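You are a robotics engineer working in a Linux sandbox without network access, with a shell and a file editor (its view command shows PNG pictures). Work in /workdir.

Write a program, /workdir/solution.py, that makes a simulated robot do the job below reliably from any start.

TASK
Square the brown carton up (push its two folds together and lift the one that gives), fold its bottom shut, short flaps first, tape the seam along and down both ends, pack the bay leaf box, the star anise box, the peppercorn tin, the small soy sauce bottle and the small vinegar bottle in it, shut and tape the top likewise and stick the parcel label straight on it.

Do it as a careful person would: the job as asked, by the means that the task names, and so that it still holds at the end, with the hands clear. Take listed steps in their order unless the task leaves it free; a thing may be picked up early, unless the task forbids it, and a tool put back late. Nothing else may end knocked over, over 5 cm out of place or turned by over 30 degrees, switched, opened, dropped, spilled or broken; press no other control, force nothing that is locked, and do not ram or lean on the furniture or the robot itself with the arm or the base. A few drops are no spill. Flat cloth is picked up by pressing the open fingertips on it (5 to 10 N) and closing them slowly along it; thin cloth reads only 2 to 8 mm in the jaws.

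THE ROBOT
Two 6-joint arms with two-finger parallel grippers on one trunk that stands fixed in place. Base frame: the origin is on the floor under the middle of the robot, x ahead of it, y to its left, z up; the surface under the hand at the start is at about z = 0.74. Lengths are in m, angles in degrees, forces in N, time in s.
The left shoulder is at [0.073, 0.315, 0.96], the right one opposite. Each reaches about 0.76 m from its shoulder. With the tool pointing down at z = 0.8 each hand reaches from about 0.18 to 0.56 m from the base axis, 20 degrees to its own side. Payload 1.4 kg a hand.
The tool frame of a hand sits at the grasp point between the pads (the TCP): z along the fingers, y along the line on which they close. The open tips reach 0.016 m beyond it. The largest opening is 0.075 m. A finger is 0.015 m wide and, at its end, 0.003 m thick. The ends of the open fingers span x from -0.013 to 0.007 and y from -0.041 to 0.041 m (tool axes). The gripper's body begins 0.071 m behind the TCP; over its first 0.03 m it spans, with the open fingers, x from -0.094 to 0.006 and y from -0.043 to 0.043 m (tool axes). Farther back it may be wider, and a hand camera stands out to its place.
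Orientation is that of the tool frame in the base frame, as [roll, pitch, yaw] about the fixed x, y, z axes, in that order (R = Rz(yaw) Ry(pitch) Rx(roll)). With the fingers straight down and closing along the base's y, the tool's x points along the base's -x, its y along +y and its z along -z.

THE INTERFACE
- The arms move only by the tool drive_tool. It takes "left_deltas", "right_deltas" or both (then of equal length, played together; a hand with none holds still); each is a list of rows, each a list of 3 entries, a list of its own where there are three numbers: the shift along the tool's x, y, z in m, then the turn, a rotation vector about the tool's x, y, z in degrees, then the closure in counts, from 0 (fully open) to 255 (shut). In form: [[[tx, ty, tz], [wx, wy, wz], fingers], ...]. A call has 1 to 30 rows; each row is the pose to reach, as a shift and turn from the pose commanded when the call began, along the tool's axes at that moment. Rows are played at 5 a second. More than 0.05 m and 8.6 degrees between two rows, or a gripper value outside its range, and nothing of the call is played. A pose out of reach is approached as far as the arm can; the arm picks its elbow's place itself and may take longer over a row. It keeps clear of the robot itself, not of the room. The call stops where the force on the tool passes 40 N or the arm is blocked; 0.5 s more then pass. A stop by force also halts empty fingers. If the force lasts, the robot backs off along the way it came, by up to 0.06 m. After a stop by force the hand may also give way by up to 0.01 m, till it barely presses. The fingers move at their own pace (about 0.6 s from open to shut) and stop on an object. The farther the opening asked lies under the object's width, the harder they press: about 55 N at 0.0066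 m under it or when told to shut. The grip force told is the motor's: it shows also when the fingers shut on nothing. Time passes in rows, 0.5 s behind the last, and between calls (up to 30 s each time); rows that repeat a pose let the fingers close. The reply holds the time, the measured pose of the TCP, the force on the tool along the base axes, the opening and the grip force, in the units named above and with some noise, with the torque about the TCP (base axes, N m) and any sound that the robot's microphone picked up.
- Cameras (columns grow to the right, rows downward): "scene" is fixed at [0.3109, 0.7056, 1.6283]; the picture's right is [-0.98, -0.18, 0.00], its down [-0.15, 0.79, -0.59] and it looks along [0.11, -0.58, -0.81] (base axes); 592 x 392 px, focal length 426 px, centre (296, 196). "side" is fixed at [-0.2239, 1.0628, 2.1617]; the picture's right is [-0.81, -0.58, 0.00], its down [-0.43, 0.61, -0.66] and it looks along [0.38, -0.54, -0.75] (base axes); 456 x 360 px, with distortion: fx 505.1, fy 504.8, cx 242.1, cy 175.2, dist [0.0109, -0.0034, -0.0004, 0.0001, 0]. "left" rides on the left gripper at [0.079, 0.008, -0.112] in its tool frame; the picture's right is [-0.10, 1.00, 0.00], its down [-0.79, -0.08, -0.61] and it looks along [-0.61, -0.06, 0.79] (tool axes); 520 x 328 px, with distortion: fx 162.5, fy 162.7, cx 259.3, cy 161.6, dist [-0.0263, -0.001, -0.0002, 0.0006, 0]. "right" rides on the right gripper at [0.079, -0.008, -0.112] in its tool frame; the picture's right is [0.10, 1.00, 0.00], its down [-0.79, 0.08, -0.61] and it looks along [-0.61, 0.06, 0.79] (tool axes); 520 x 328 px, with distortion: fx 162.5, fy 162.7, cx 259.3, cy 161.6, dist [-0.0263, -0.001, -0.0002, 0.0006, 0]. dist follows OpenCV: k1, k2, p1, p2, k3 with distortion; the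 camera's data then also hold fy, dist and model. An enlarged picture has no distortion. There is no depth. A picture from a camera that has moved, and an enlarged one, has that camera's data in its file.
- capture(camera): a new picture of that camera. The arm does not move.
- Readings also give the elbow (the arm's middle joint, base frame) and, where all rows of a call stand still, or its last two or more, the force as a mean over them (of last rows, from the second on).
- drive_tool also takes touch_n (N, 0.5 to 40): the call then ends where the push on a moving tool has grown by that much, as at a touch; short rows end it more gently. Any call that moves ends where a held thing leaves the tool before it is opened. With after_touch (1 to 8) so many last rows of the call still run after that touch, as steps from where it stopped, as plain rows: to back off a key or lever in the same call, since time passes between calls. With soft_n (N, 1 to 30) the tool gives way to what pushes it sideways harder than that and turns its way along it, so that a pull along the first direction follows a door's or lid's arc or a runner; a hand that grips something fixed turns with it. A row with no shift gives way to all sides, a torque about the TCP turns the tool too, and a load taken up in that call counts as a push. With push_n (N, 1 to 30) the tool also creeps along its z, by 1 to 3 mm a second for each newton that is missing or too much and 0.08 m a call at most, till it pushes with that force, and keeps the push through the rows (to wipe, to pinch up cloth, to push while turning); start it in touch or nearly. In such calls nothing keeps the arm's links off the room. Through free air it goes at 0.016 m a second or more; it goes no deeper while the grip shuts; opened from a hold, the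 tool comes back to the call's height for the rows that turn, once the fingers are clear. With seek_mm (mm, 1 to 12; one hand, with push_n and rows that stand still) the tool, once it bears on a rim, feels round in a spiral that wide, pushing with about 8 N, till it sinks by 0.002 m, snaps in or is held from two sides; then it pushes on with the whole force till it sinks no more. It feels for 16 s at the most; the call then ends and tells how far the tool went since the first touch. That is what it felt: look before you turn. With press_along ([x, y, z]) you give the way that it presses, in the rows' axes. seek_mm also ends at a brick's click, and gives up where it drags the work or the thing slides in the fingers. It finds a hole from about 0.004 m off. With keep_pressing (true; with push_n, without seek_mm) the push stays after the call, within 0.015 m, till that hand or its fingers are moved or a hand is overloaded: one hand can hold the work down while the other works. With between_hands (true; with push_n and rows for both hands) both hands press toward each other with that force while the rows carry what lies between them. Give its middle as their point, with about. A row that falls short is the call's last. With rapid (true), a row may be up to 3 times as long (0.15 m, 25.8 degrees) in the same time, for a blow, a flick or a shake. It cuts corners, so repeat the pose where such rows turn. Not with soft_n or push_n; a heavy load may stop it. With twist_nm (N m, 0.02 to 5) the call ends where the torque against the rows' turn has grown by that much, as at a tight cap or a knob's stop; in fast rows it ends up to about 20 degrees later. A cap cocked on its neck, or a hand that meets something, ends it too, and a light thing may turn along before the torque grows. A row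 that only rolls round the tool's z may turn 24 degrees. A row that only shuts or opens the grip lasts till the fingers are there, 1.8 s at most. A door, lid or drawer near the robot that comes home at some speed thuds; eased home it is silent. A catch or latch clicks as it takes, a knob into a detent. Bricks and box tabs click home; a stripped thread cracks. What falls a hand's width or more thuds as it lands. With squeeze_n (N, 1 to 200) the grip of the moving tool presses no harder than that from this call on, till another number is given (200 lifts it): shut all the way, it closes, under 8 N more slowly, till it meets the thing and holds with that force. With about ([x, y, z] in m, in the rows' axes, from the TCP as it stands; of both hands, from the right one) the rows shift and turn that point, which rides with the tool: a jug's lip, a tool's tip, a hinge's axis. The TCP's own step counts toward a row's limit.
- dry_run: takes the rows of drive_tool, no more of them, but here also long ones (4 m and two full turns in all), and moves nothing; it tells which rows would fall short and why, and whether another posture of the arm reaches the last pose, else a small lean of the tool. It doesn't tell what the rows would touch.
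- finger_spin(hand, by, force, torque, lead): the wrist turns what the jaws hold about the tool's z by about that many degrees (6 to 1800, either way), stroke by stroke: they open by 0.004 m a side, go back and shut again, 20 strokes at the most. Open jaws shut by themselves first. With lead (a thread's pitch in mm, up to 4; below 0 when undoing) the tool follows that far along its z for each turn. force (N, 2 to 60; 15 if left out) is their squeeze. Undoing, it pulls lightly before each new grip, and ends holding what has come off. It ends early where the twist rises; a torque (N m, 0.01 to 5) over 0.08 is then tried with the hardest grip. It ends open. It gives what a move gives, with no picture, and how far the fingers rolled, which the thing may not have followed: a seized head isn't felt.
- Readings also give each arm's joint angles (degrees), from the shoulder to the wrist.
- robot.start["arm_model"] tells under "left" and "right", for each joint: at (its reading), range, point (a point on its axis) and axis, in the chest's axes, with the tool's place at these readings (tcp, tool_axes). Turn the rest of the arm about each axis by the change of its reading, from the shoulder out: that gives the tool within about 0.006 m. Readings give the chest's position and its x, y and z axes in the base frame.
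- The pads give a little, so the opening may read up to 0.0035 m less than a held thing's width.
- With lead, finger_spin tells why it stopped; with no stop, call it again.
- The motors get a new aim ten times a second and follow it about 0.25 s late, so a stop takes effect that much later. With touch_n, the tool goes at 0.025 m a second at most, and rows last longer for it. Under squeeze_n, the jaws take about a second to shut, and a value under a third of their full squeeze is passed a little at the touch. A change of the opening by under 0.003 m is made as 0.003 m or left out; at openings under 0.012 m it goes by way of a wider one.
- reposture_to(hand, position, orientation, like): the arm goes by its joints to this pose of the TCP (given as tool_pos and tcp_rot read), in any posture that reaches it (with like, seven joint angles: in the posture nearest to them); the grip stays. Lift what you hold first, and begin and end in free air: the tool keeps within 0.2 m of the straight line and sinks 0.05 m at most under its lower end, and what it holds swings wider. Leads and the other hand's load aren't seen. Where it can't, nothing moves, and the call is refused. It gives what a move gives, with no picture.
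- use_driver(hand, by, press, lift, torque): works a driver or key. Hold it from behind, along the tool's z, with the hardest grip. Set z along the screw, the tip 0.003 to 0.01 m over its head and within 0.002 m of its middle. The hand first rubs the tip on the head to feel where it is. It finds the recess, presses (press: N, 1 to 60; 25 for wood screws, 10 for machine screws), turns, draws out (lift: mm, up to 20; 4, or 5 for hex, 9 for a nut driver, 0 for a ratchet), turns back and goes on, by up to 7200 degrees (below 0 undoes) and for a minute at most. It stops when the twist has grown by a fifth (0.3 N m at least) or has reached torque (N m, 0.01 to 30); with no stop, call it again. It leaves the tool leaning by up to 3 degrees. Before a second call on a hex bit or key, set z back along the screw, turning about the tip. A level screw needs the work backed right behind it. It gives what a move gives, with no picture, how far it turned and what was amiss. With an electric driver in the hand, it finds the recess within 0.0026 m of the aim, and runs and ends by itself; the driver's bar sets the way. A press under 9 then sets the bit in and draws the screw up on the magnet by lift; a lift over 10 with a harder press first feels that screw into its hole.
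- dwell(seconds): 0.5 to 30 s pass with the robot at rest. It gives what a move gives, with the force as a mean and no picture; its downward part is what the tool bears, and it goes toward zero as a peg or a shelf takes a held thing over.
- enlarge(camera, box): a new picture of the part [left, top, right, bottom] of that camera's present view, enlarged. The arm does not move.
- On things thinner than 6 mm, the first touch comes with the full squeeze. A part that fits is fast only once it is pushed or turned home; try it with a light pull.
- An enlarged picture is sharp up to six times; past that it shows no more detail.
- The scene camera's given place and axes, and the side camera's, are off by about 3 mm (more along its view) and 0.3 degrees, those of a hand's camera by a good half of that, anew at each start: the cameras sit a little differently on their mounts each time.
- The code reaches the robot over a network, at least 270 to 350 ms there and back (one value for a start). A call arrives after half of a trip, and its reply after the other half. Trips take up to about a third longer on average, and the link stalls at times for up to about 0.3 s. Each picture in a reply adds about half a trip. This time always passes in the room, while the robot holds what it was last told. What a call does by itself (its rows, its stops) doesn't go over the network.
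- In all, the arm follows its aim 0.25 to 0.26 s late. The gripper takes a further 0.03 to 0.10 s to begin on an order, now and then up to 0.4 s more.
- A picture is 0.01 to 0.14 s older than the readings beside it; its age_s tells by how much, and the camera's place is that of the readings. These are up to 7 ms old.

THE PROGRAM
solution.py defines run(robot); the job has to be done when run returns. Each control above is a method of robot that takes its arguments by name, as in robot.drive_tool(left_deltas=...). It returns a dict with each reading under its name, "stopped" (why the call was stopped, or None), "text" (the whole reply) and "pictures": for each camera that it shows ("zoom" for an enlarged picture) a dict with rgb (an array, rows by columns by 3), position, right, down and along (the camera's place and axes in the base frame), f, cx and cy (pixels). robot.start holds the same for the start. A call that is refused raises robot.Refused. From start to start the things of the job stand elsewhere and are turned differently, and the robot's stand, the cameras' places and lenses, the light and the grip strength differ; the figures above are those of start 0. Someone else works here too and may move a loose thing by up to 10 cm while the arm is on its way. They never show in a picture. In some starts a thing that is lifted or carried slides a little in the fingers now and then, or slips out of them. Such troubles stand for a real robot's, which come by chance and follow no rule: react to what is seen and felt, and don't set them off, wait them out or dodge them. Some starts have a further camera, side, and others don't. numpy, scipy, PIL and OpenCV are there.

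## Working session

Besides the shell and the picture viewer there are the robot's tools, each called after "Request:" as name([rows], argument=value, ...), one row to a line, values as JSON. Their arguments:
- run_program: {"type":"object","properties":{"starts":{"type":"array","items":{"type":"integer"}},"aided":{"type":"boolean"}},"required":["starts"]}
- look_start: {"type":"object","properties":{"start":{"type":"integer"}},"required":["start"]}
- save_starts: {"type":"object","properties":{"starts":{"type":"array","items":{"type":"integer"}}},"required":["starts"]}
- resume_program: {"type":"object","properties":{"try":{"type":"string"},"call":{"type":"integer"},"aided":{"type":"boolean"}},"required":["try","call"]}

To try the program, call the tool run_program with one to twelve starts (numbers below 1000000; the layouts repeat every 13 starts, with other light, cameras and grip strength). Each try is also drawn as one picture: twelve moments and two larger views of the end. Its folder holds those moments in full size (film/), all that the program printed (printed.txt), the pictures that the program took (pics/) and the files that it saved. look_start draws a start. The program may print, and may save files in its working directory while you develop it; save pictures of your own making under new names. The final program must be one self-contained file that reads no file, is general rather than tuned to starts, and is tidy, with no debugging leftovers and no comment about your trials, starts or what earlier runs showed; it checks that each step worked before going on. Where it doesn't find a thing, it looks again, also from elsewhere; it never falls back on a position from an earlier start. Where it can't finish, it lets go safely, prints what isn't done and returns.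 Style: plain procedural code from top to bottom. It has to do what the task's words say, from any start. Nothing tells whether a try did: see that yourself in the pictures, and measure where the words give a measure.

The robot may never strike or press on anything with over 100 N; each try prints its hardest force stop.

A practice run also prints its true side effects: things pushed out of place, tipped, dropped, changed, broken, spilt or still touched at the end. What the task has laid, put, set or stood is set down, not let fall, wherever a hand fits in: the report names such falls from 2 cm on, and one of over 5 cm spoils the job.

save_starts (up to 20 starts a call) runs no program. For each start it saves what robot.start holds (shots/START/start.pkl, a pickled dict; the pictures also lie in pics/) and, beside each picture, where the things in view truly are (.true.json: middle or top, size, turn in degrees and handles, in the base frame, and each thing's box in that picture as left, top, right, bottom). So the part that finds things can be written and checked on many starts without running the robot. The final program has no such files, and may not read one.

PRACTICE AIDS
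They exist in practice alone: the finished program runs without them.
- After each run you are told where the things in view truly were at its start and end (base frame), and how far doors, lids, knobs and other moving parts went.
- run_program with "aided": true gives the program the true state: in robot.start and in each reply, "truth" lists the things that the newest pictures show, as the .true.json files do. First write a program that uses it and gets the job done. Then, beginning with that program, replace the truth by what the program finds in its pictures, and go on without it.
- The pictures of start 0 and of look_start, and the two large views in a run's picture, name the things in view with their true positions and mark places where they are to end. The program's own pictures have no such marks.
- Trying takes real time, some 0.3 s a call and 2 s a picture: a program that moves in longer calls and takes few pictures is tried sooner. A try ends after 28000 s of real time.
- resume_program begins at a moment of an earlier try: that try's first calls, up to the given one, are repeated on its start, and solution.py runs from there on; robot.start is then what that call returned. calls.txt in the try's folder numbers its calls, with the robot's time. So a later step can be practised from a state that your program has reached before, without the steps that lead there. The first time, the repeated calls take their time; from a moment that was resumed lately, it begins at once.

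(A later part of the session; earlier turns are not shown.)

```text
truly, parts that move: brown carton left bottom flap turns from 90 (shut) to 0 (open) degrees: 0 at the start, -0.6 to 150.3 on the way, 89.7 at the end; brown carton left wall turns from 90 (shut) to 0 (open) degrees: 2 at the start, 2 to 135 on the way, 89.6 at the end; brown carton right bottom flap turns from 90 (shut) to 0 (open) degrees: -0 at the start, -1.3 to 112 on the way, 89.7 at the end; brown carton front bottom flap turns from 90 (shut) to 0 (open) degrees: 0 at the start, -0.1 to 90.4 on the way, 89.9 at the end; brown carton back bottom flap turns from 90 (shut) to 0 (open) degrees: 0 at the start, -1.2 to 90.3 on the way, 89.9 at the end; brown carton left top flap turns from 90 (shut) to 0 (open) degrees: 0 at the start, -1.4 to 104.4 on the way, 89.8 at the end; brown carton back wall turns from 90 (shut) to 0 (open) degrees: 178 at the start, 45 to 178 on the way, 90.4 at the end; brown carton back top flap turns from 90 (shut) to 0 (open) degrees: 0 at the start, -1.8 to 90.3 on the way, 90.1 at the end
The carton is packed, taped and labelled.

start 1012: the program ran to its end; ended at 1893 s after 1041 calls; force stops 0; side effects: none; picture: runs/118_start1012/film.png
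truly, at the start (base frame, m): brown carton middle [0.46, 0.15, 0.742], turned -90.0 degrees; bay leaf box middle [0.403, 0.52, 0.76], turned -93.0 degrees; brown carton inside top [0.415, 0.15, 0.818], turned -90.0 degrees; star anise box middle [0.533, 0.513, 0.764], turned -93.0 degrees; peppercorn tin middle [0.568, 0.429, 0.772], turned -93.0 degrees; small soy sauce bottle middle [0.358, 0.439, 0.784], turned -93.0 degrees; small vinegar bottle middle [0.463, 0.433, 0.784], turned -93.0 degrees; parcel label middle [0.484, -0.368, 0.815], turned -76.0 degrees; label feeder middle [0.509, -0.362, 0.777], turned -76.0 degrees; red tape gun middle [0.452, -0.18, 0.769], turned -1.0 degrees; brown carton right bottom flap middle [0.375, -0.035, 0.744], turned to -0.0 degrees (shut 90.0, open 0.0); brown carton right wall middle [0.46, -0.035, 0.744], turned to 2.0 degrees (shut 90.0, open 0.0); brown carton back bottom flap middle [0.371, 0.0, 0.751], turned to 0.0 degrees (shut 90.0, open 0.0); brown carton back wall middle [0.46, 0.0, 0.751], turned to 178.0 degrees (shut 90.0, open 0.0); brown carton back top flap middle [0.549, 0.0, 0.751], turned to 0.0 degrees (shut 90.0, open 0.0); goods tray middle [0.466, 0.475, 0.746], turned -93.0 degrees
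truly, at the end (base frame, m): brown carton middle [0.494, 0.033, 0.792], turned -176.0 degrees; bay leaf box middle [0.537, 0.141, 0.763], turned -86.0 degrees; brown carton inside top [0.488, 0.11, 0.748], turned -176.0 degrees; star anise box middle [0.538, 0.138, 0.799], turned -86.0 degrees; peppercorn tin middle [0.558, 0.066, 0.775], turned -154.0 degrees; small soy sauce bottle middle [0.473, 0.131, 0.784], turned -20.0 degrees; small vinegar bottle middle [0.478, 0.08, 0.784], turned 147.0 degrees; parcel label middle [0.494, 0.08, 0.845], turned -84.0 degrees; brown carton right top flap middle [0.414, 0.104, 0.835], turned to 95.6 degrees (shut 90.0, open 0.0); brown carton back top flap middle [0.485, 0.148, 0.843], turned to 90.1 degrees (shut 90.0, open 0.0); brown carton right wall middle [0.377, 0.101, 0.792], turned to 89.6 degrees (shut 90.0, open 0.0); brown carton back wall middle [0.482, 0.186, 0.793], turned to 90.4 degrees (shut 90.0, open 0.0); label feeder middle [0.509, -0.362, 0.777], turned -76.0 degrees; red tape gun middle [0.456, -0.178, 0.769], turned -1.0 degrees; goods tray middle [0.466, 0.475, 0.746], turned -93.0 degrees; brown carton front top flap middle [0.491, 0.071, 0.843], turned to 90.1 degrees (shut 90.0, open 0.0)
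truly, parts that move: brown carton right bottom flap turns from 90 (shut) to 0 (open) degrees: -0 at the start, -1 to 107.7 on the way, 89.7 at the end; brown carton right wall turns from 90 (shut) to 0 (open) degrees: 2 at the start, 2 to 135 on the way, 89.6 at the end; brown carton back bottom flap turns from 90 (shut) to 0 (open) degrees: 0 at the start, -1.9 to 90.3 on the way, 89.9 at the end; brown carton back wall turns from 90 (shut) to 0 (open) degrees: 178 at the start, 45 to 178 on the way, 90.4 at the end; brown carton back top flap turns from 90 (shut) to 0 (open) degrees: 0 at the start, -0.9 to 90.3 on the way, 90.1 at the end; brown carton left bottom flap turns from 90 (shut) to 0 (open) degrees: 0 at the start, -1 to 159.1 on the way, 89.7 at the end; brown carton front bottom flap turns from 90 (shut) to 0 (open) degrees: 0 at the start, -0.4 to 90.4 on the way, 89.9 at the end; brown carton left wall turns from 90 (shut) to 0 (open) degrees: 2 at the start, 2 to 135 on the way, 89.6 at the end
The carton is packed, taped and labelled.

start 1013: the program ran to its end; ended at 1830 s after 1001 calls; force stops 0; side effects: none; picture: runs/118_start1013/film.png
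truly, at the start (base frame, m): bay leaf box middle [0.535, 0.319, 0.76], turned 48.0 degrees; brown carton inside top [0.462, 0.064, 0.818], turned -101.0 degrees; star anise box middle [0.439, 0.406, 0.764], turned 48.0 degrees; peppercorn tin middle [0.464, 0.494, 0.772], turned 48.0 degrees; small soy sauce bottle middle [0.621, 0.354, 0.784], turned 48.0 degrees; small vinegar bottle middle [0.543, 0.425, 0.784], turned 48.0 degrees; parcel label middle [0.494, -0.46, 0.815], turned -90.0 degrees; brown carton back bottom flap middle [0.39, -0.074, 0.751], turned to 0.0 degrees (shut 90.0, open 0.0); brown carton right bottom flap middle [0.387, -0.109, 0.744], turned to -0.0 degrees (shut 90.0, open 0.0); brown carton front bottom flap middle [0.419, 0.073, 0.742], turned to 0.0 degrees (shut 90.0, open 0.0); brown carton left bottom flap middle [0.43, 0.107, 0.748], turned to 0.0 degrees (shut 90.0, open 0.0); brown carton back wall middle [0.477, -0.092, 0.751], turned to 178.0 degrees (shut 90.0, open 0.0); brown carton left wall middle [0.513, 0.09, 0.748], turned to 2.0 degrees (shut 90.0, open 0.0); brown carton back top flap middle [0.564, -0.109, 0.751], turned to 0.0 degrees (shut 90.0, open 0.0); red tape gun middle [0.451, -0.284, 0.769], turned -5.0 degrees; goods tray middle [0.515, 0.394, 0.746], turned 48.0 degrees
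truly, at the end (base frame, m): brown carton middle [0.482, -0.096, 0.792], turned -175.0 degrees; bay leaf box middle [0.525, 0.012, 0.803], turned 96.0 degrees; brown carton inside top [0.475, -0.019, 0.748], turned -175.0 degrees; star anise box middle [0.533, 0.013, 0.767], turned 96.0 degrees; peppercorn tin middle [0.547, -0.058, 0.775], turned 100.0 degrees; small soy sauce bottle middle [0.469, -0.047, 0.784], turned -54.0 degrees; small vinegar bottle middle [0.458, 0.006, 0.784], turned -75.0 degrees; parcel label middle [0.473, -0.05, 0.845], turned -86.0 degrees; red tape gun middle [0.434, -0.283, 0.769], turned -5.0 degrees; goods tray middle [0.515, 0.394, 0.746], turned 48.0 degrees; label feeder middle [0.52, -0.46, 0.777], turned -90.0 degrees; brown carton right top flap middle [0.401, -0.026, 0.838], turned to 91.7 degrees (shut 90.0, open 0.0); brown carton right wall middle [0.363, -0.029, 0.792], turned to 89.5 degrees (shut 90.0, open 0.0); brown carton front top flap middle [0.478, -0.058, 0.843], turned to 90.1 degrees (shut 90.0, open 0.0); brown carton back wall middle [0.467, 0.057, 0.793], turned to 90.5 degrees (shut 90.0, open 0.0); brown carton back top flap middle [0.47, 0.019, 0.843], turned to 90.1 degrees (shut 90.0, open 0.0)
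truly, parts that move: brown carton back bottom flap turns from 90 (shut) to 0 (open) degrees: 0 at the start, -1.7 to 90.3 on the way, 89.9 at the end; brown carton right bottom flap turns from 90 (shut) to 0 (open) degrees: -0 at the start, -1.2 to 109.6 on the way, 89.7 at the end; brown carton front bottom flap turns from 90 (shut) to 0 (open) degrees: 0 at the start, 0 to 90.3 on the way, 89.9 at the end; brown carton left bottom flap turns from 90 (shut) to 0 (open) degrees: 0 at the start, -0.3 to 154.4 on the way, 89.7 at the end; brown carton back wall turns from 90 (shut) to 0 (open) degrees: 178 at the start, 45 to 178 on the way, 90.5 at the end; brown carton left wall turns from 90 (shut) to 0 (open) degrees: 2 at the start, 2 to 135 on the way, 89.5 at the end; brown carton back top flap turns from 90 (shut) to 0 (open) degrees: 0 at the start, -0.4 to 90.3 on the way, 90.1 at the end; brown carton right wall turns from 90 (shut) to 0 (open) degrees: 2 at the start, 2 to 135 on the way, 89.5 at the end
The carton is packed, taped and labelled.

start 1014: the program ran to its end; ended at 1984 s after 1133 calls; force stops 0; side effects: none; picture: runs/118_start1014/film.png
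truly, at the start (base frame, m): brown carton middle [0.419, 0.047, 0.742], turned -91.0 degrees; bay leaf box middle [0.67, 0.404, 0.76], turned 139.0 degrees; brown carton inside top [0.375, 0.048, 0.818], turned -91.0 degrees; star anise box middle [0.585, 0.306, 0.764], turned 139.0 degrees; peppercorn tin middle [0.497, 0.33, 0.772], turned 139.0 degrees; small soy sauce bottle middle [0.633, 0.49, 0.784], turned 139.0 degrees; small vinegar bottle middle [0.564, 0.41, 0.784], turned 139.0 degrees; parcel label middle [0.461, -0.459, 0.815], turned -94.0 degrees; label feeder middle [0.487, -0.461, 0.777], turned -94.0 degrees; red tape gun middle [0.469, -0.287, 0.769], turned -4.0 degrees; brown carton right bottom flap middle [0.33, -0.136, 0.744], turned to -0.0 degrees (shut 90.0, open 0.0); brown carton right wall middle [0.415, -0.138, 0.744], turned to 2.0 degrees (shut 90.0, open 0.0); brown carton back bottom flap middle [0.327, -0.101, 0.751], turned to 0.0 degrees (shut 90.0, open 0.0); brown carton back wall middle [0.416, -0.103, 0.751], turned to 178.0 degrees (shut 90.0, open 0.0); brown carton back top flap middle [0.504, -0.105, 0.751], turned to 0.0 degrees (shut 90.0, open 0.0)
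truly, at the end (base frame, m): brown carton middle [0.505, -0.144, 0.792], turned -174.0 degrees; parcel label middle [0.5, -0.107, 0.845], turned -86.0 degrees; red tape gun middle [0.468, -0.289, 0.769], turned -5.0 degrees; label feeder middle [0.487, -0.461, 0.777], turned -94.0 degrees; brown carton right top flap middle [0.422, -0.075, 0.835], turned to 96.0 degrees (shut 90.0, open 0.0); brown carton right wall middle [0.385, -0.079, 0.792], turned to 89.2 degrees (shut 90.0, open 0.0); brown carton front top flap middle [0.501, -0.106, 0.843], turned to 90.0 degrees (shut 90.0, open 0.0); brown carton back top flap middle [0.491, -0.03, 0.843], turned to 89.9 degrees (shut 90.0, open 0.0); goods tray middle [0.596, 0.383, 0.746], turned 139.0 degrees; brown carton left top flap middle [0.569, -0.061, 0.839], turned to 89.7 degrees (shut 90.0, open 0.0); brown carton back wall middle [0.487, 0.008, 0.793], turned to 90.8 degrees (shut 90.0, open 0.0)
truly, parts that move: brown carton right bottom flap turns from 90 (shut) to 0 (open) degrees: -0 at the start, -1 to 108.5 on the way, 89.7 at the end; brown carton right wall turns from 90 (shut) to 0 (open) degrees: 2 at the start, 2 to 135 on the way, 89.2 at the end; brown carton back bottom flap turns from 90 (shut) to 0 (open) degrees: 0 at the start, -2.1 to 90.3 on the way, 89.9 at the end; brown carton back wall turns from 90 (shut) to 0 (open) degrees: 178 at the start, 45 to 178 on the way, 90.8 at the end; brown carton back top flap turns from 90 (shut) to 0 (open) degrees: 0 at the start, -0.7 to 90.1 on the way, 89.9 at the end; brown carton left bottom flap turns from 90 (shut) to 0 (open) degrees: 0 at the start, -0.4 to 153 on the way, 89.7 at the end; brown carton left wall turns from 90 (shut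) to 0 (open) degrees: 2 at the start, 2 to 135 on the way, 89.2 at the end; brown carton left top flap turns from 90 (shut) to 0 (open) degrees: 0 at the start, -1.2 to 103 on the way, 89.7 at the end
The carton is packed, taped and labelled.

start 1015: the program ran to its end; ended at 1857 s after 1013 calls; force stops 0; side effects: none; picture: runs/118_start1015/film.png
truly, at the start (base frame, m): bay leaf box middle [0.564, 0.352, 0.76], turned 41.0 degrees; brown carton inside top [0.47, 0.102, 0.818], turned -90.0 degrees; star anise box middle [0.479, 0.451, 0.764], turned 41.0 degrees; peppercorn tin middle [0.515, 0.535, 0.772], turned 41.0 degrees; small soy sauce bottle middle [0.653, 0.377, 0.784], turned 41.0 degrees; small vinegar bottle middle [0.585, 0.456, 0.784], turned 41.0 degrees; parcel label middle [0.494, -0.41, 0.815], turned -90.0 degrees; brown carton back bottom flap middle [0.425, -0.048, 0.751], turned to 0.0 degrees (shut 90.0, open 0.0); brown carton front bottom flap middle [0.426, 0.102, 0.742], turned to 0.0 degrees (shut 90.0, open 0.0); brown carton left bottom flap middle [0.43, 0.137, 0.748], turned to 0.0 degrees (shut 90.0, open 0.0); brown carton back wall middle [0.514, -0.048, 0.751], turned to 178.0 degrees (shut 90.0, open 0.0); red tape gun middle [0.462, -0.25, 0.769], turned 9.0 degrees; brown carton left wall middle [0.515, 0.137, 0.748], turned to 2.0 degrees (shut 90.0, open 0.0); brown carton back top flap middle [0.603, -0.049, 0.751], turned to 0.0 degrees (shut 90.0, open 0.0); brown carton front top flap middle [0.604, 0.101, 0.742], turned to 0.0 degrees (shut 90.0, open 0.0); goods tray middle [0.553, 0.429, 0.746], turned 41.0 degrees
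truly, at the end (base frame, m): brown carton middle [0.492, -0.111, 0.792], turned -166.0 degrees; bay leaf box middle [0.519, 0.0, 0.803], turned 104.0 degrees; brown carton inside top [0.473, -0.037, 0.748], turned -166.0 degrees; star anise box middle [0.528, 0.006, 0.767], turned 105.0 degrees; peppercorn tin middle [0.556, -0.062, 0.775], turned 83.0 degrees; small soy sauce bottle middle [0.471, -0.066, 0.784], turned -72.0 degrees; small vinegar bottle middle [0.454, -0.016, 0.784], turned -65.0 degrees; parcel label middle [0.473, -0.068, 0.845], turned -76.0 degrees; red tape gun middle [0.463, -0.253, 0.769], turned 8.0 degrees; brown carton right top flap middle [0.401, -0.055, 0.838], turned to 91.8 degrees (shut 90.0, open 0.0); label feeder middle [0.52, -0.41, 0.777], turned -90.0 degrees; brown carton right wall middle [0.364, -0.064, 0.792], turned to 89.6 degrees (shut 90.0, open 0.0); brown carton front top flap middle [0.482, -0.075, 0.843], turned to 90.1 degrees (shut 90.0, open 0.0); goods tray middle [0.553, 0.429, 0.746], turned 41.0 degrees; brown carton back wall middle [0.453, 0.037, 0.793], turned to 90.4 degrees (shut 90.0, open 0.0); brown carton back top flap middle [0.463, 0.0, 0.843], turned to 90.1 degrees (shut 90.0, open 0.0)
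truly, parts that move: brown carton back bottom flap turns from 90 (shut) to 0 (open) degrees: 0 at the start, -3.8 to 90.3 on the way, 89.9 at the end; brown carton front bottom flap turns from 90 (shut) to 0 (open) degrees: 0 at the start, 0 to 90.3 on the way, 89.9 at the end; brown carton left bottom flap turns from 90 (shut) to 0 (open) degrees: 0 at the start, -0.7 to 150.8 on the way, 89.7 at the end; brown carton back wall turns from 90 (shut) to 0 (open) degrees: 178 at the start, 45 to 178 on the way, 90.4 at the end; brown carton left wall turns from 90 (shut) to 0 (open) degrees: 2 at the start, 2 to 135 on the way, 89.6 at the end; brown carton back top flap turns from 90 (shut) to 0 (open) degrees: 0 at the start, 0 to 90.3 on the way, 90.1 at the end; brown carton front top flap turns from 90 (shut) to 0 (open) degrees: 0 at the start, -0.9 to 90.4 on the way, 90.1 at the end; brown carton left top flap turns from 90 (shut) to 0 (open) degrees: 0 at the start, -2.4 to 104.2 on the way, 89.8 at the end
The carton is packed, taped and labelled.

start 1016: the program ran to its end; ended at 1938 s after 1061 calls; force stops 0; side effects: none; picture: runs/118_start1016/film.png
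truly, at the start (base frame, m): bay leaf box middle [0.653, 0.414, 0.76], turned 132.0 degrees; brown carton inside top [0.465, 0.1, 0.818], turned -90.0 degrees; star anise box middle [0.557, 0.326, 0.764], turned 132.0 degrees; peppercorn tin middle [0.472, 0.36, 0.772], turned 132.0 degrees; small soy sauce bottle middle [0.626, 0.503, 0.784], turned 132.0 degrees; small vinegar bottle middle [0.548, 0.432, 0.784], turned 132.0 degrees; parcel label middle [0.476, -0.403, 0.815], turned -99.0 degrees; label feeder middle [0.502, -0.407, 0.777], turned -99.0 degrees; red tape gun middle [0.53, -0.26, 0.769], turned 0.0 degrees; brown carton back bottom flap middle [0.421, -0.05, 0.751], turned to 0.0 degrees (shut 90.0, open 0.0)
truly, at the end (base frame, m): brown carton middle [0.505, 0.019, 0.792], turned -173.0 degrees; bay leaf box middle [0.543, 0.124, 0.803], turned 96.0 degrees; brown carton inside top [0.496, 0.095, 0.748], turned -173.0 degrees; star anise box middle [0.549, 0.127, 0.767], turned 96.0 degrees; peppercorn tin middle [0.574, 0.057, 0.775], turned -164.0 degrees; small soy sauce bottle middle [0.491, 0.065, 0.784], turned 171.0 degrees; small vinegar bottle middle [0.479, 0.118, 0.784], turned 10.0 degrees; parcel label middle [0.496, 0.063, 0.845], turned -85.0 degrees; brown carton right top flap middle [0.422, 0.087, 0.838], turned to 92.3 degrees (shut 90.0, open 0.0); label feeder middle [0.502, -0.407, 0.777], turned -99.0 degrees; brown carton back top flap middle [0.49, 0.134, 0.843], turned to 90.1 degrees (shut 90.0, open 0.0); brown carton back wall middle [0.485, 0.172, 0.792], turned to 90.5 degrees (shut 90.0, open 0.0); brown carton right wall middle [0.384, 0.082, 0.792], turned to 89.5 degrees (shut 90.0, open 0.0); red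 tape gun middle [0.533, -0.259, 0.769], turned -1.0 degrees; brown carton front top flap middle [0.5, 0.057, 0.843], turned to 90.1 degrees (shut 90.0, open 0.0); brown carton back bottom flap middle [0.49, 0.134, 0.742], turned to 90.0 degrees (shut 90.0, open 0.0)
truly, parts that move: brown carton back bottom flap turns from 90 (shut) to 0 (open) degrees: 0 at the start, -4.2 to 90.3 on the way, 90 at the end; brown carton back wall turns from 90 (shut) to 0 (open) degrees: 178 at the start, 47.8 to 178 on the way, 90.5 at the end; brown carton left bottom flap turns from 90 (shut) to 0 (open) degrees: 0 at the start, -0.8 to 149.5 on the way, 89.7 at the end; brown carton front bottom flap turns from 90 (shut) to 0 (open) degrees: 0 at the start, 0 to 90.3 on the way, 90 at the end; brown carton left wall turns from 90 (shut) to 0 (open) degrees: 2 at the start, 2 to 132.2 on the way, 89.5 at the end; brown carton left top flap turns from 90 (shut) to 0 (open) degrees: 0 at the start, -1.8 to 104.2 on the way, 89.8 at the end; brown carton right bottom flap turns from 90 (shut) to 0 (open) degrees: -0 at the start, -0.9 to 113.2 on the way, 89.7 at the end; brown carton right wall turns from 90 (shut) to 0 (open) degrees: 2 at the start, 2 to 132.2 on the way, 89.5 at the end
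The carton is packed, taped and labelled.

start 1017: the program ran to its end; ended at 1859 s after 1069 calls; force stops 0; side effects: none; picture: runs/118_start1017/film.png
truly, at the start (base frame, m): brown carton middle [0.41, 0.2, 0.742], turned -90.0 degrees; bay leaf box middle [0.612, 0.527, 0.76], turned 118.0 degrees; brown carton inside top [0.365, 0.2, 0.818], turned -90.0 degrees; star anise box middle [0.497, 0.467, 0.764], turned 118.0 degrees; peppercorn tin middle [0.423, 0.521, 0.772], turned 118.0 degrees; small soy sauce bottle middle [0.608, 0.62, 0.784], turned 118.0 degrees; small vinegar bottle middle [0.515, 0.571, 0.784], turned 118.0 degrees; parcel label middle [0.444, -0.31, 0.815], turned -90.0 degrees; brown carton back bottom flap middle [0.321, 0.05, 0.751], turned to 0.0 degrees (shut 90.0, open 0.0); brown carton back wall middle [0.41, 0.05, 0.751], turned to 178.0 degrees (shut 90.0, open 0.0); brown carton front bottom flap middle [0.321, 0.2, 0.742], turned to 0.0 degrees (shut 90.0, open 0.0); brown carton left bottom flap middle [0.325, 0.235, 0.748], turned to 0.0 degrees (shut 90.0, open 0.0); brown carton back top flap middle [0.499, 0.05, 0.751], turned to 0.0 degrees (shut 90.0, open 0.0); brown carton left wall middle [0.41, 0.235, 0.748], turned to 2.0 degrees (shut 90.0, open 0.0); red tape gun middle [0.43, -0.16, 0.769], turned 0.0 degrees; brown carton front top flap middle [0.499, 0.2, 0.742], turned to 0.0 degrees (shut 90.0, open 0.0)
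truly, at the end (base frame, m): brown carton middle [0.448, 0.04, 0.792], turned -173.0 degrees; brown carton inside top [0.439, 0.116, 0.748], turned -173.0 degrees; parcel label middle [0.448, 0.08, 0.845], turned -84.0 degrees; brown carton back top flap middle [0.435, 0.155, 0.843], turned to 90.1 degrees (shut 90.0, open 0.0); brown carton right top flap middle [0.366, 0.108, 0.838], turned to 91.6 degrees (shut 90.0, open 0.0); brown carton back wall middle [0.43, 0.193, 0.792], turned to 90.2 degrees (shut 90.0, open 0.0); brown carton right wall middle [0.328, 0.103, 0.792], turned to 89.8 degrees (shut 90.0, open 0.0); label feeder middle [0.47, -0.31, 0.777], turned -90.0 degrees; brown carton front top flap middle [0.444, 0.078, 0.843], turned to 90.1 degrees (shut 90.0, open 0.0); brown carton back bottom flap middle [0.435, 0.155, 0.742], turned to 90.0 degrees (shut 90.0, open 0.0); red tape gun middle [0.434, -0.156, 0.769], turned 0.0 degrees; brown carton left top flap middle [0.512, 0.125, 0.839], turned to 89.8 degrees (shut 90.0, open 0.0); brown carton left wall middle [0.55, 0.13, 0.792], turned to 89.8 degrees (shut 90.0, open 0.0); goods tray middle [0.535, 0.534, 0.746], turned 118.0 degrees
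truly, parts that move: brown carton back bottom flap turns from 90 (shut) to 0 (open) degrees: 0 at the start, -2.3 to 90.3 on the way, 90 at the end; brown carton back wall turns from 90 (shut) to 0 (open) degrees: 178 at the start, 45 to 178 on the way, 90.2 at the end; brown carton front bottom flap turns from 90 (shut) to 0 (open) degrees: 0 at the start, -0.1 to 90.3 on the way, 90 at the end; brown carton left bottom flap turns from 90 (shut) to 0 (open) degrees: 0 at the start, -0.9 to 147.7 on the way, 89.7 at the end; brown carton back top flap turns from 90 (shut) to 0 (open) degrees: 0 at the start, -0.2 to 90.3 on the way, 90.1 at the end; brown carton left wall turns from 90 (shut) to 0 (open) degrees: 2 at the start, 2 to 135 on the way, 89.8 at the end; brown carton front top flap turns from 90 (shut) to 0 (open) degrees: 0 at the start, -1.4 to 90.3 on the way, 90.1 at the end; brown carton left top flap turns from 90 (shut) to 0 (open) degrees: 0 at the start, -1.6 to 104.1 on the way, 89.8 at the end
The carton is packed, taped and labelled.

start 1018: the program ran to its end; ended at 1981 s after 1093 calls; force stops 0; side effects: none; picture: runs/118_start1018/film.png
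truly, at the start (base frame, m): brown carton middle [0.389, 0.051, 0.742], turned -87.0 degrees; bay leaf box middle [0.619, 0.267, 0.76], turned 63.0 degrees; brown carton inside top [0.345, 0.049, 0.818], turned -87.0 degrees; star anise box middle [0.503, 0.326, 0.764], turned 63.0 degrees; peppercorn tin middle [0.505, 0.417, 0.772], turned 63.0 degrees; small soy sauce bottle middle [0.693, 0.324, 0.784], turned 63.0 degrees; small vinegar bottle middle [0.599, 0.371, 0.784], turned 63.0 degrees; parcel label middle [0.423, -0.459, 0.815], turned -91.0 degrees; brown carton back bottom flap middle [0.308, -0.103, 0.751], turned to 0.0 degrees (shut 90.0, open 0.0); brown carton front bottom flap middle [0.3, 0.046, 0.742], turned to 0.0 degrees (shut 90.0, open 0.0); brown carton left bottom flap middle [0.303, 0.082, 0.748], turned to 0.0 degrees (shut 90.0, open 0.0); brown carton back wall middle [0.396, -0.099, 0.751], turned to 178.0 degrees (shut 90.0, open 0.0); brown carton left wall middle [0.388, 0.086, 0.748], turned to 2.0 degrees (shut 90.0, open 0.0); brown carton back top flap middle [0.485, -0.095, 0.751], turned to 0.0 degrees (shut 90.0, open 0.0); brown carton front top flap middle [0.478, 0.055, 0.742], turned to 0.0 degrees (shut 90.0, open 0.0); brown carton left top flap middle [0.472, 0.09, 0.748], turned to 0.0 degrees (shut 90.0, open 0.0)
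truly, at the end (base frame, m): brown carton middle [0.465, 0.01, 0.792], turned 175.0 degrees; bay leaf box middle [0.527, 0.107, 0.803], turned 86.0 degrees; brown carton inside top [0.471, 0.086, 0.748], turned 175.0 degrees; peppercorn tin middle [0.537, 0.038, 0.775], turned 113.0 degrees; small soy sauce bottle middle [0.458, 0.059, 0.784], turned 113.0 degrees; small vinegar bottle middle [0.459, 0.113, 0.784], turned -66.0 degrees; parcel label middle [0.459, 0.05, 0.845], turned -103.0 degrees; red tape gun middle [0.413, -0.286, 0.769], turned 5.0 degrees; label feeder middle [0.449, -0.46, 0.777], turned -91.0 degrees; brown carton right top flap middle [0.397, 0.093, 0.838], turned to 91.8 degrees (shut 90.0, open 0.0); brown carton right wall middle [0.359, 0.096, 0.792], turned to 89.5 degrees (shut 90.0, open 0.0); brown carton back top flap middle [0.474, 0.125, 0.843], turned to 90.0 degrees (shut 90.0, open 0.0); brown carton back wall middle [0.477, 0.163, 0.793], turned to 90.5 degrees (shut 90.0, open 0.0); brown carton front top flap middle [0.468, 0.048, 0.843], turned to 90.0 degrees (shut 90.0, open 0.0); brown carton back bottom flap middle [0.474, 0.125, 0.742], turned to 89.9 degrees (shut 90.0, open 0.0); goods tray middle [0.58, 0.334, 0.746], turned 63.0 degrees
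truly, parts that move: brown carton back bottom flap turns from 90 (shut) to 0 (open) degrees: 0 at the start, -1.8 to 90.3 on the way, 89.9 at the end; brown carton front bottom flap turns from 90 (shut) to 0 (open) degrees: 0 at the start, -0.5 to 90.3 on the way, 89.9 at the end; brown carton left bottom flap turns from 90 (shut) to 0 (open) degrees: 0 at the start, -0.6 to 149.3 on the way, 89.7 at the end; brown carton back wall turns from 90 (shut) to 0 (open) degrees: 178 at the start, 45 to 178 on the way, 90.5 at the end; brown carton left wall turns from 90 (shut) to 0 (open) degrees: 2 at the start, 2 to 135 on the way, 89.5 at the end; brown carton back top flap turns from 90 (shut) to 0 (open) degrees: 0 at the start, -1.8 to 90.3 on the way, 90 at the end; brown carton front top flap turns from 90 (shut) to 0 (open) degrees: 0 at the start, -1.1 to 90.3 on the way, 90 at the end; brown carton left top flap turns from 90 (shut) to 0 (open) degrees: 0 at the start, -1.8 to 104.2 on the way, 89.7 at the end
Not done: the label is on, but not straight.

start 1019: the program ran to its end; ended at 1881 s after 1065 calls; force stops 0; side effects: none; picture: runs/118_start1019/film.png
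truly, at the start (base frame, m): brown carton middle [0.398, 0.0, 0.742], turned -98.0 degrees; bay leaf box middle [0.588, 0.371, 0.76], turned 159.0 degrees; brown carton inside top [0.354, 0.007, 0.818], turned -98.0 degrees; star anise box middle [0.542, 0.25, 0.764], turned 159.0 degrees; peppercorn tin middle [0.451, 0.241, 0.772], turned 159.0 degrees; small soy sauce bottle middle [0.523, 0.438, 0.784], turned 159.0 degrees; small vinegar bottle middle [0.486, 0.34, 0.784], turned 159.0 degrees; parcel label middle [0.444, -0.51, 0.815], turned -90.0 degrees; red tape gun middle [0.417, -0.345, 0.769], turned 1.0 degrees; label feeder middle [0.47, -0.51, 0.777], turned -90.0 degrees; brown carton right bottom flap middle [0.288, -0.171, 0.744], turned to -0.0 degrees (shut 90.0, open 0.0); brown carton right wall middle [0.372, -0.183, 0.744], turned to 2.0 degrees (shut 90.0, open 0.0); brown carton back bottom flap middle [0.289, -0.135, 0.751], turned to 0.0 degrees (shut 90.0, open 0.0); brown carton back wall middle [0.377, -0.148, 0.751], turned to 178.0 degrees (shut 90.0, open 0.0); brown carton back top flap middle [0.465, -0.161, 0.751], turned to 0.0 degrees (shut 90.0, open 0.0); goods tray middle [0.526, 0.325, 0.746], turned 159.0 degrees
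truly, at the end (base frame, m): brown carton middle [0.472, -0.188, 0.792], turned -164.0 degrees; parcel label middle [0.455, -0.144, 0.846], turned -78.0 degrees; brown carton right top flap middle [0.38, -0.134, 0.837], turned to 93.4 degrees (shut 90.0, open 0.0); red tape gun middle [0.411, -0.344, 0.769], turned 3.0 degrees; brown carton right wall middle [0.343, -0.144, 0.793], turned to 89.6 degrees (shut 90.0, open 0.0); brown carton front top flap middle [0.462, -0.151, 0.843], turned to 90.0 degrees (shut 90.0, open 0.0); brown carton back top flap middle [0.44, -0.077, 0.843], turned to 89.6 degrees (shut 90.0, open 0.0); label feeder middle [0.47, -0.51, 0.777], turned -90.0 degrees; goods tray middle [0.526, 0.325, 0.746], turned 159.0 degrees; brown carton left top flap middle [0.522, -0.095, 0.839], turned to 89.7 degrees (shut 90.0, open 0.0); brown carton back wall middle [0.43, -0.04, 0.793], turned to 90.4 degrees (shut 90.0, open 0.0); brown carton left wall middle [0.559, -0.084, 0.793], turned to 89.6 degrees (shut 90.0, open 0.0)
truly, parts that move: brown carton right bottom flap turns from 90 (shut) to 0 (open) degrees: -0 at the start, -0.6 to 106.8 on the way, 89.7 at the end; brown carton right wall turns from 90 (shut) to 0 (open) degrees: 2 at the start, 2 to 135 on the way, 89.6 at the end; brown carton back bottom flap turns from 90 (shut) to 0 (open) degrees: 0 at the start, -1.7 to 90 on the way, 89.9 at the end; brown carton back wall turns from 90 (shut) to 0 (open) degrees: 178 at the start, 45 to 178 on the way, 90.4 at the end; brown carton back top flap turns from 90 (shut) to 0 (open) degrees: 0 at the start, -1.8 to 89.8 on the way, 89.6 at the end; brown carton front bottom flap turns from 90 (shut) to 0 (open) degrees: 0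 at the start, -0.4 to 90.4 on the way, 90 at the end; brown carton left wall turns from 90 (shut) to 0 (open) degrees: 2 at the start, 2 to 135 on the way, 89.6 at the end; brown carton left top flap turns from 90 (shut) to 0 (open) degrees: 0 at the start, -1.6 to 104.4 on the way, 89.7 at the end
The carton is packed, taped and labelled.

start 1020: the program ran to its end; ended at 1861 s after 1025 calls; force stops 0; side effects: none; picture: runs/118_start1020/film.png
truly, at the start (base frame, m): brown carton middle [0.407, -0.001, 0.742], turned -88.0 degrees; bay leaf box middle [0.612, 0.324, 0.76], turned 118.0 degrees; brown carton inside top [0.362, -0.002, 0.818], turned -88.0 degrees; star anise box middle [0.497, 0.263, 0.764], turned 118.0 degrees; peppercorn tin middle [0.423, 0.317, 0.772], turned 118.0 degrees; small soy sauce bottle middle [0.607, 0.417, 0.784], turned 118.0 degrees; small vinegar bottle middle [0.515, 0.368, 0.784], turned 118.0 degrees; parcel label middle [0.418, -0.51, 0.815], turned -83.0 degrees; brown carton front bottom flap middle [0.318, -0.004, 0.742], turned to 0.0 degrees (shut 90.0, open 0.0); brown carton left bottom flap middle [0.321, 0.031, 0.748], turned to 0.0 degrees (shut 90.0, open 0.0); brown carton back bottom flap middle [0.324, -0.154, 0.751], turned to 0.0 degrees (shut 90.0, open 0.0); brown carton left wall middle [0.406, 0.035, 0.748], turned to 2.0 degrees (shut 90.0, open 0.0); brown carton right bottom flap middle [0.329, -0.189, 0.744], turned to -0.0 degrees (shut 90.0, open 0.0); brown carton back wall middle [0.412, -0.15, 0.751], turned to 178.0 degrees (shut 90.0, open 0.0); goods tray middle [0.534, 0.331, 0.746], turned 118.0 degrees; brown carton left top flap middle [0.491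, 0.038, 0.748], turned to 0.0 degrees (shut 90.0, open 0.0)
truly, at the end (base frame, m): brown carton middle [0.469, -0.19, 0.792], turned -166.0 degrees; bay leaf box middle [0.502, -0.082, 0.803], turned 105.0 degrees; brown carton inside top [0.45, -0.116, 0.748], turned -166.0 degrees; star anise box middle [0.509, -0.074, 0.767], turned 106.0 degrees; peppercorn tin middle [0.537, -0.142, 0.775], turned -173.0 degrees; small soy sauce bottle middle [0.45, -0.145, 0.784], turned 29.0 degrees; small vinegar bottle middle [0.432, -0.096, 0.784], turned -118.0 degrees; parcel label middle [0.456, -0.147, 0.845], turned -82.0 degrees; brown carton right top flap middle [0.378, -0.134, 0.835], turned to 96.0 degrees (shut 90.0, open 0.0); red tape gun middle [0.415, -0.322, 0.769], turned -2.0 degrees; brown carton right wall middle [0.341, -0.143, 0.792], turned to 89.5 degrees (shut 90.0, open 0.0); brown carton front top flap middle [0.46, -0.153, 0.843], turned to 90.1 degrees (shut 90.0, open 0.0); label feeder middle [0.444, -0.507, 0.777], turned -83.0 degrees; brown carton back top flap middle [0.439, -0.078, 0.843], turned to 90.0 degrees (shut 90.0, open 0.0); goods tray middle [0.534, 0.331, 0.746], turned 118.0 degrees; brown carton left top flap middle [0.521, -0.098, 0.839], turned to 89.8 degrees (shut 90.0, open 0.0)
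truly, parts that move: brown carton front bottom flap turns from 90 (shut) to 0 (open) degrees: 0 at the start, -0.1 to 90.3 on the way, 90 at the end; brown carton left bottom flap turns from 90 (shut) to 0 (open) degrees: 0 at the start, -0.1 to 151.4 on the way, 89.7 at the end; brown carton back bottom flap turns from 90 (shut) to 0 (open) degrees: 0 at the start, -1 to 90 on the way, 89.9 at the end; brown carton left wall turns from 90 (shut) to 0 (open) degrees: 2 at the start, 2 to 134.9 on the way, 89.5 at the end; brown carton right bottom flap turns from 90 (shut) to 0 (open) degrees: -0 at the start, -0.6 to 111.4 on the way, 89.7 at the end; brown carton back wall turns from 90 (shut) to 0 (open) degrees: 178 at the start, 45.1 to 178 on the way, 90.5 at the end; brown carton left top flap turns from 90 (shut) to 0 (open) degrees: 0 at the start, -2.1 to 104.1 on the way, 89.8 at the end; brown carton back top flap turns from 90 (shut) to 0 (open) degrees: 0 at the start, -1.8 to 90.3 on the way, 90 at the end
The carton is packed, taped and labelled.
```

```bash
cd /workdir; for d in runs/118_*; do echo "== $d"; grep -E "label on|label grip|settle|dab" $d/log.txt | cut -c1-170; done; grep -n "def failed" -A14 dev/dev.py
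```

```text
== runs/118_start1009
== runs/118_start1010
settle right miss [-6 3 -13] lead [-6 3 -13]
== runs/118_start1011
settle left miss [-2 -2 -23] lead [-4 0 -29]
settle left miss [-3 -3 -21] lead [-6 -3 -41]
settle left miss [-3 -4 -21] lead [-6 -5 -41]
label grip [30 1 32 180] 0.72
label on [9 -51] 34.5 0.13 miss [-112 -382] 19
label on [-5 -1] 5.4 0.86 miss [-5 3] 3
label on [-1 3] 1.1 0.82 miss [-3 5] 3
CHECK 11 lay the label on it t=1764.7 cpu=135 19:05 332MB
dab right 11 0.99
label on [2 1] -2.5 0.92 miss [-2 1] 1
CHECK 12 press the label on t=1861.2 cpu=137 19:07 332MB
== runs/118_start1012
label grip [15 1 32 180] 0.74
label on [-35 -41] -29.1 0.44 miss [-106 -422] -22
label on [-1 7] 1.0 0.93 miss [-3 4] 1
CHECK 11 lay the label on it t=1773.9 cpu=139 19:06 332MB
dab left 10 0.96
label on [-1 7] 2.4 0.92 miss [-3 4] 1
CHECK 12 press the label on t=1862.1 cpu=141 19:08 332MB
== runs/118_start1013
settle left miss [-4 24 -13] lead [-8 23 -12]
settle left miss [0 5 9] lead [-6 22 1]
settle left miss [-3 3 -1] lead [-8 23 0]
settle left miss [-2 4 0] lead [-9 22 0]
label grip [30 1 32 180] 0.72
label on [-30 -7] -32.3 0.48 miss [-33 -381] -36
label on [-2 3] 5.6 0.65 miss [1 4] 6
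CHECK 11 lay the label on it t=1703.7 cpu=133 19:04 331MB
dab right 11 0.94
label on [-1 -2] 0.2 0.91 miss [-2 3] 2
CHECK 12 press the label on t=1798.2 cpu=136 19:06 331MB
== runs/118_start1014
label grip [45 1 32 180] 0.84
label on [-22 -52] 39.5 0.19 miss [-145 -329] 24
label on [-7 4] 4.2 0.88 miss [-10 7] 1
label on [1 0] 1.1 0.82 miss [-11 7] 2
CHECK 11 lay the label on it t=1852.5 cpu=151 19:07 340MB
dab right 11 1.0
label on [5 3] -1.5 0.92 miss [-9 2] 1
CHECK 12 press the label on t=1950.8 cpu=153 19:09 340MB
== runs/118_start1015
label grip [30 1 32 180] 0.74
label on [53 29] 26.6 0.22 miss [-6 -406] 12
label on [10 15] 75.3 0.59 miss [13 -12] 75
CHECK 11 lay the label on it t=1726.5 cpu=138 19:03 341MB
dab right 11 0.99
label on [-2 -4] 0.7 0.93 miss [-7 -5] 1
CHECK 12 press the label on t=1823.0 cpu=140 19:05 341MB
== runs/118_start1016
label grip [15 1 32 180] 0.76
label on [56 -16] -16.0 0.05 miss [-97 -525] -31
label on [-2 7] 1.0 0.68 miss [-1 0] 2
CHECK 11 lay the label on it t=1809.7 cpu=132 19:06 333MB
dab left 10 0.82
label on [-1 1] -1.0 0.84 miss [-2 1] 1
CHECK 12 press the label on t=1901.6 cpu=134 19:08 333MB
== runs/118_start1017
settle right miss [-11 5 -8] lead [-11 5 -8]
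label grip [45 1 32 180] 0.84
label on [47 -51] 3.2 0.3 miss [-94 -436] -4
label on [22 23] -35.5 0.5 miss [20 -10] -35
CHECK 11 lay the label on it t=1737.3 cpu=145 19:05 340MB
dab left 10 1.0
label on [7 11] 2.2 0.76 miss [10 3] 3
CHECK 12 press the label on t=1823.6 cpu=148 19:07 340MB
== runs/118_start1018
label grip [45 1 32 180] 0.74
label on [6 -37] -0.6 0.11 miss [-132 -509] 0
label on [-4 -3] 5.2 0.85 miss [-5 3] 3
label on [-1 5] 4.3 0.78 miss [-3 4] 6
label on [0 -1] -2.6 0.85 miss [-3 3] 3
CHECK 11 lay the label on it t=1854.0 cpu=136 19:07 333MB
dab left 10 1.0
label on [3 -4] -8.2 0.93 miss [-2 0] 0
CHECK 12 press the label on t=1946.1 cpu=138 19:09 333MB
== runs/118_start1019
label grip [30 1 32 180] 0.69
label on [11 -49] 35.1 0.2 miss [-115 -387] 20
label on [-1 -4] 3.5 0.81 miss [-9 -4] 3
label on [-1 -3] 2.1 0.81 miss [-10 -5] 4
CHECK 11 lay the label on it t=1758.5 cpu=145 19:05 342MB
dab right 9 0.96
label on [-3 -2] -2.6 0.93 miss [-9 -3] 1
CHECK 12 press the label on t=1849.8 cpu=148 19:07 342MB
== runs/118_start1020
label grip [30 1 32 180] 0.69
label on [10 -53] 34.7 0.21 miss [-133 -386] 26
label on [-2 -4] 8.1 0.9 miss [-6 -1] 6
label on [-1 -1] 2.0 0.89 miss [-5 -1] 7
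CHECK 11 lay the label on it t=1732.7 cpu=126 19:03 320MB
dab right 9 1.0
label on [-3 2] -5.7 0.95 miss [-4 -1] 1
CHECK 12 press the label on t=1826.0 cpu=129 19:04 320MB
79:def failed(trouble, tries):
80-    log("FAILED", trouble, traceback.format_exc().split("\n")[-12:-2:2])
81-    log("  last:", [l[:260] for l in S["reply"]["text"].split("\n") if "reach" in l or "stop" in l or "joint" in l])
82-    if "carton" in S["things"]:
83-        for camera in S["whole"]: shot("failed", camera, radius=0.3)
84-    return tries >= GIVE_UP
85-GIVE_UP = 1
86-_load_arms = load_arms
87-def load_arms(start):
88-    if RESUME:
89-        state, arm, read, d = pickle.load(open(f"/workdir/runs/{RESUME[0]}/ck{RESUME[1]}.pkl", "rb")); ARM.update(arm); READ.update(read)
90-    else: _load_arms(start)
91-def true_roller(look=True):
92-    if look and not (aided() and CHATTY): return ""
93-    if look: D["recent"] = {}; peek(list(S["whole"])[-1])
```

```bash
cd /workdir && grep -n -A60 "CHECK 5" runs/118_start1009/log.txt | cut -c1-230 | head -90
```

```text
120:CHECK 5 tape its bottom t=784.1 cpu=78 18:38 333MB
121-end place 0.46
122-nip room [np.float64(0.81), np.float64(0.67)]
123-carton [455 -123] moved [-1 2] 0 0.20/0.43/348 miss [2 1] 1
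124-nip [426 78 958] 8 [-24 4 24] [38 12 13]
125-nip [444 94 944] 8 [-31 -4 22] [39 -2 22]
126-nip [461 108 928] 8 [-37 -13 29] [40 -10 31]
127-nip [461 108 928] 3 [-36 -12 28] [34 -11 30]
128-said 836.5 heard: thud
129-nip [461 108 928] 0 [-4 14 -36] [-2 2 -25]
130-nip [461 108 928] 0 [2 7 -16] [0 2 -11]
131-carton [334 25] moved [-106 -65] 90 0.11/0.18/138 0.15/0.49/157 miss [-103 -7] 69 OTHER WAY
132-FAILED the carton has not swung onto its end ['Traceback (most recent call last):', ' step()', ' File "solution.py", line 2234, in turn_over', ' ~~~~~~~~~~^^^^^^^^^^', ' raise Trouble("the carton has not swung onto its end")']
133-last: ['left_joint angles: [7.3, -20.1, 0.0, 153.3, -12.8, 80.0, 71.2]', 'right_joint angles: [20.8, 53.2, 0.0, 52.4, 35.1, 40.2, 29.4]', "left joints allow a turn about the tool's z of: [200.0, -40.0]", "right joints allow a 
134-carton [333 22] moved [-2 -4] 0 0.18/0.42/372 miss [2 -1] -0
135-end place 0.45
136-nip room [np.float64(0.58), np.float64(0.77)]
137-carton [331 21] moved [-1 -1] 1 0.15/0.39/390 miss [1 -2] 0
138-nip [281 -39 898] 8 [-23 0 17] [16 5 7]
139-nip [281 -39 917] 8 [-24 0 4] [19 2 -2]
140-nip [281 -39 936] 8 [-40 -4 14] [33 7 0]
141-nip [281 -39 956] 8 [-43 -5 4] [33 1 2]
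142-nip [281 -39 975] 8 [-41 -2 0] [33 -1 2]
143-nip [281 -39 995] 8 [-42 -1 -2] [34 -1 1]
144-nip [302 -23 995] 8 [-40 -1 2] [37 0 5]
145-nip [323 -7 995] 8 [-38 -3 -2] [38 3 5]
146-nip [343 9 995] 8 [-36 0 -6] [39 5 0]
147-nip [364 27 981] 8 [-34 0 -4] [42 4 -3]
148-nip [385 44 977] 8 [-34 2 -2] [43 0 0]
149-nip [406 61 969] 8 [-33 1 -1] [46 2 -1]
150-nip [426 78 958] 8 [-34 2 -1] [46 0 0]
151-nip [444 94 944] 8 [-34 1 -1] [47 -3 0]
152-nip [461 108 928] 8 [-36 1 1] [50 0 1]
153-nip [461 108 928] 3 [-20 5 -7] [24 -11 -3]
154-nip [461 108 928] 0 [-10 5 -12] [8 -12 -8]
155-carton [364 8] moved [-76 -82] 92 0.09/0.08/163 0.15/0.48/225 miss [-102 -25] 69 OTHER WAY
156-FAILED the carton has not swung onto its end ['Traceback (most recent call last):', ' step()', ' File "solution.py", line 2234, in turn_over', ' ~~~~~~~~~~^^^^^^^^^^', ' raise Trouble("the carton has not swung onto its end")']
157-last: ['left_joint angles: [-2.0, 14.8, 0.0, 106.3, 49.0, 41.8, 14.7]', 'right_joint angles: [18.9, 49.9, 0.0, 64.0, 16.7, 32.2, 37.6]', "left joints allow a turn about the tool's z of: [140.0, -100.0]", "right joints allow a 
```

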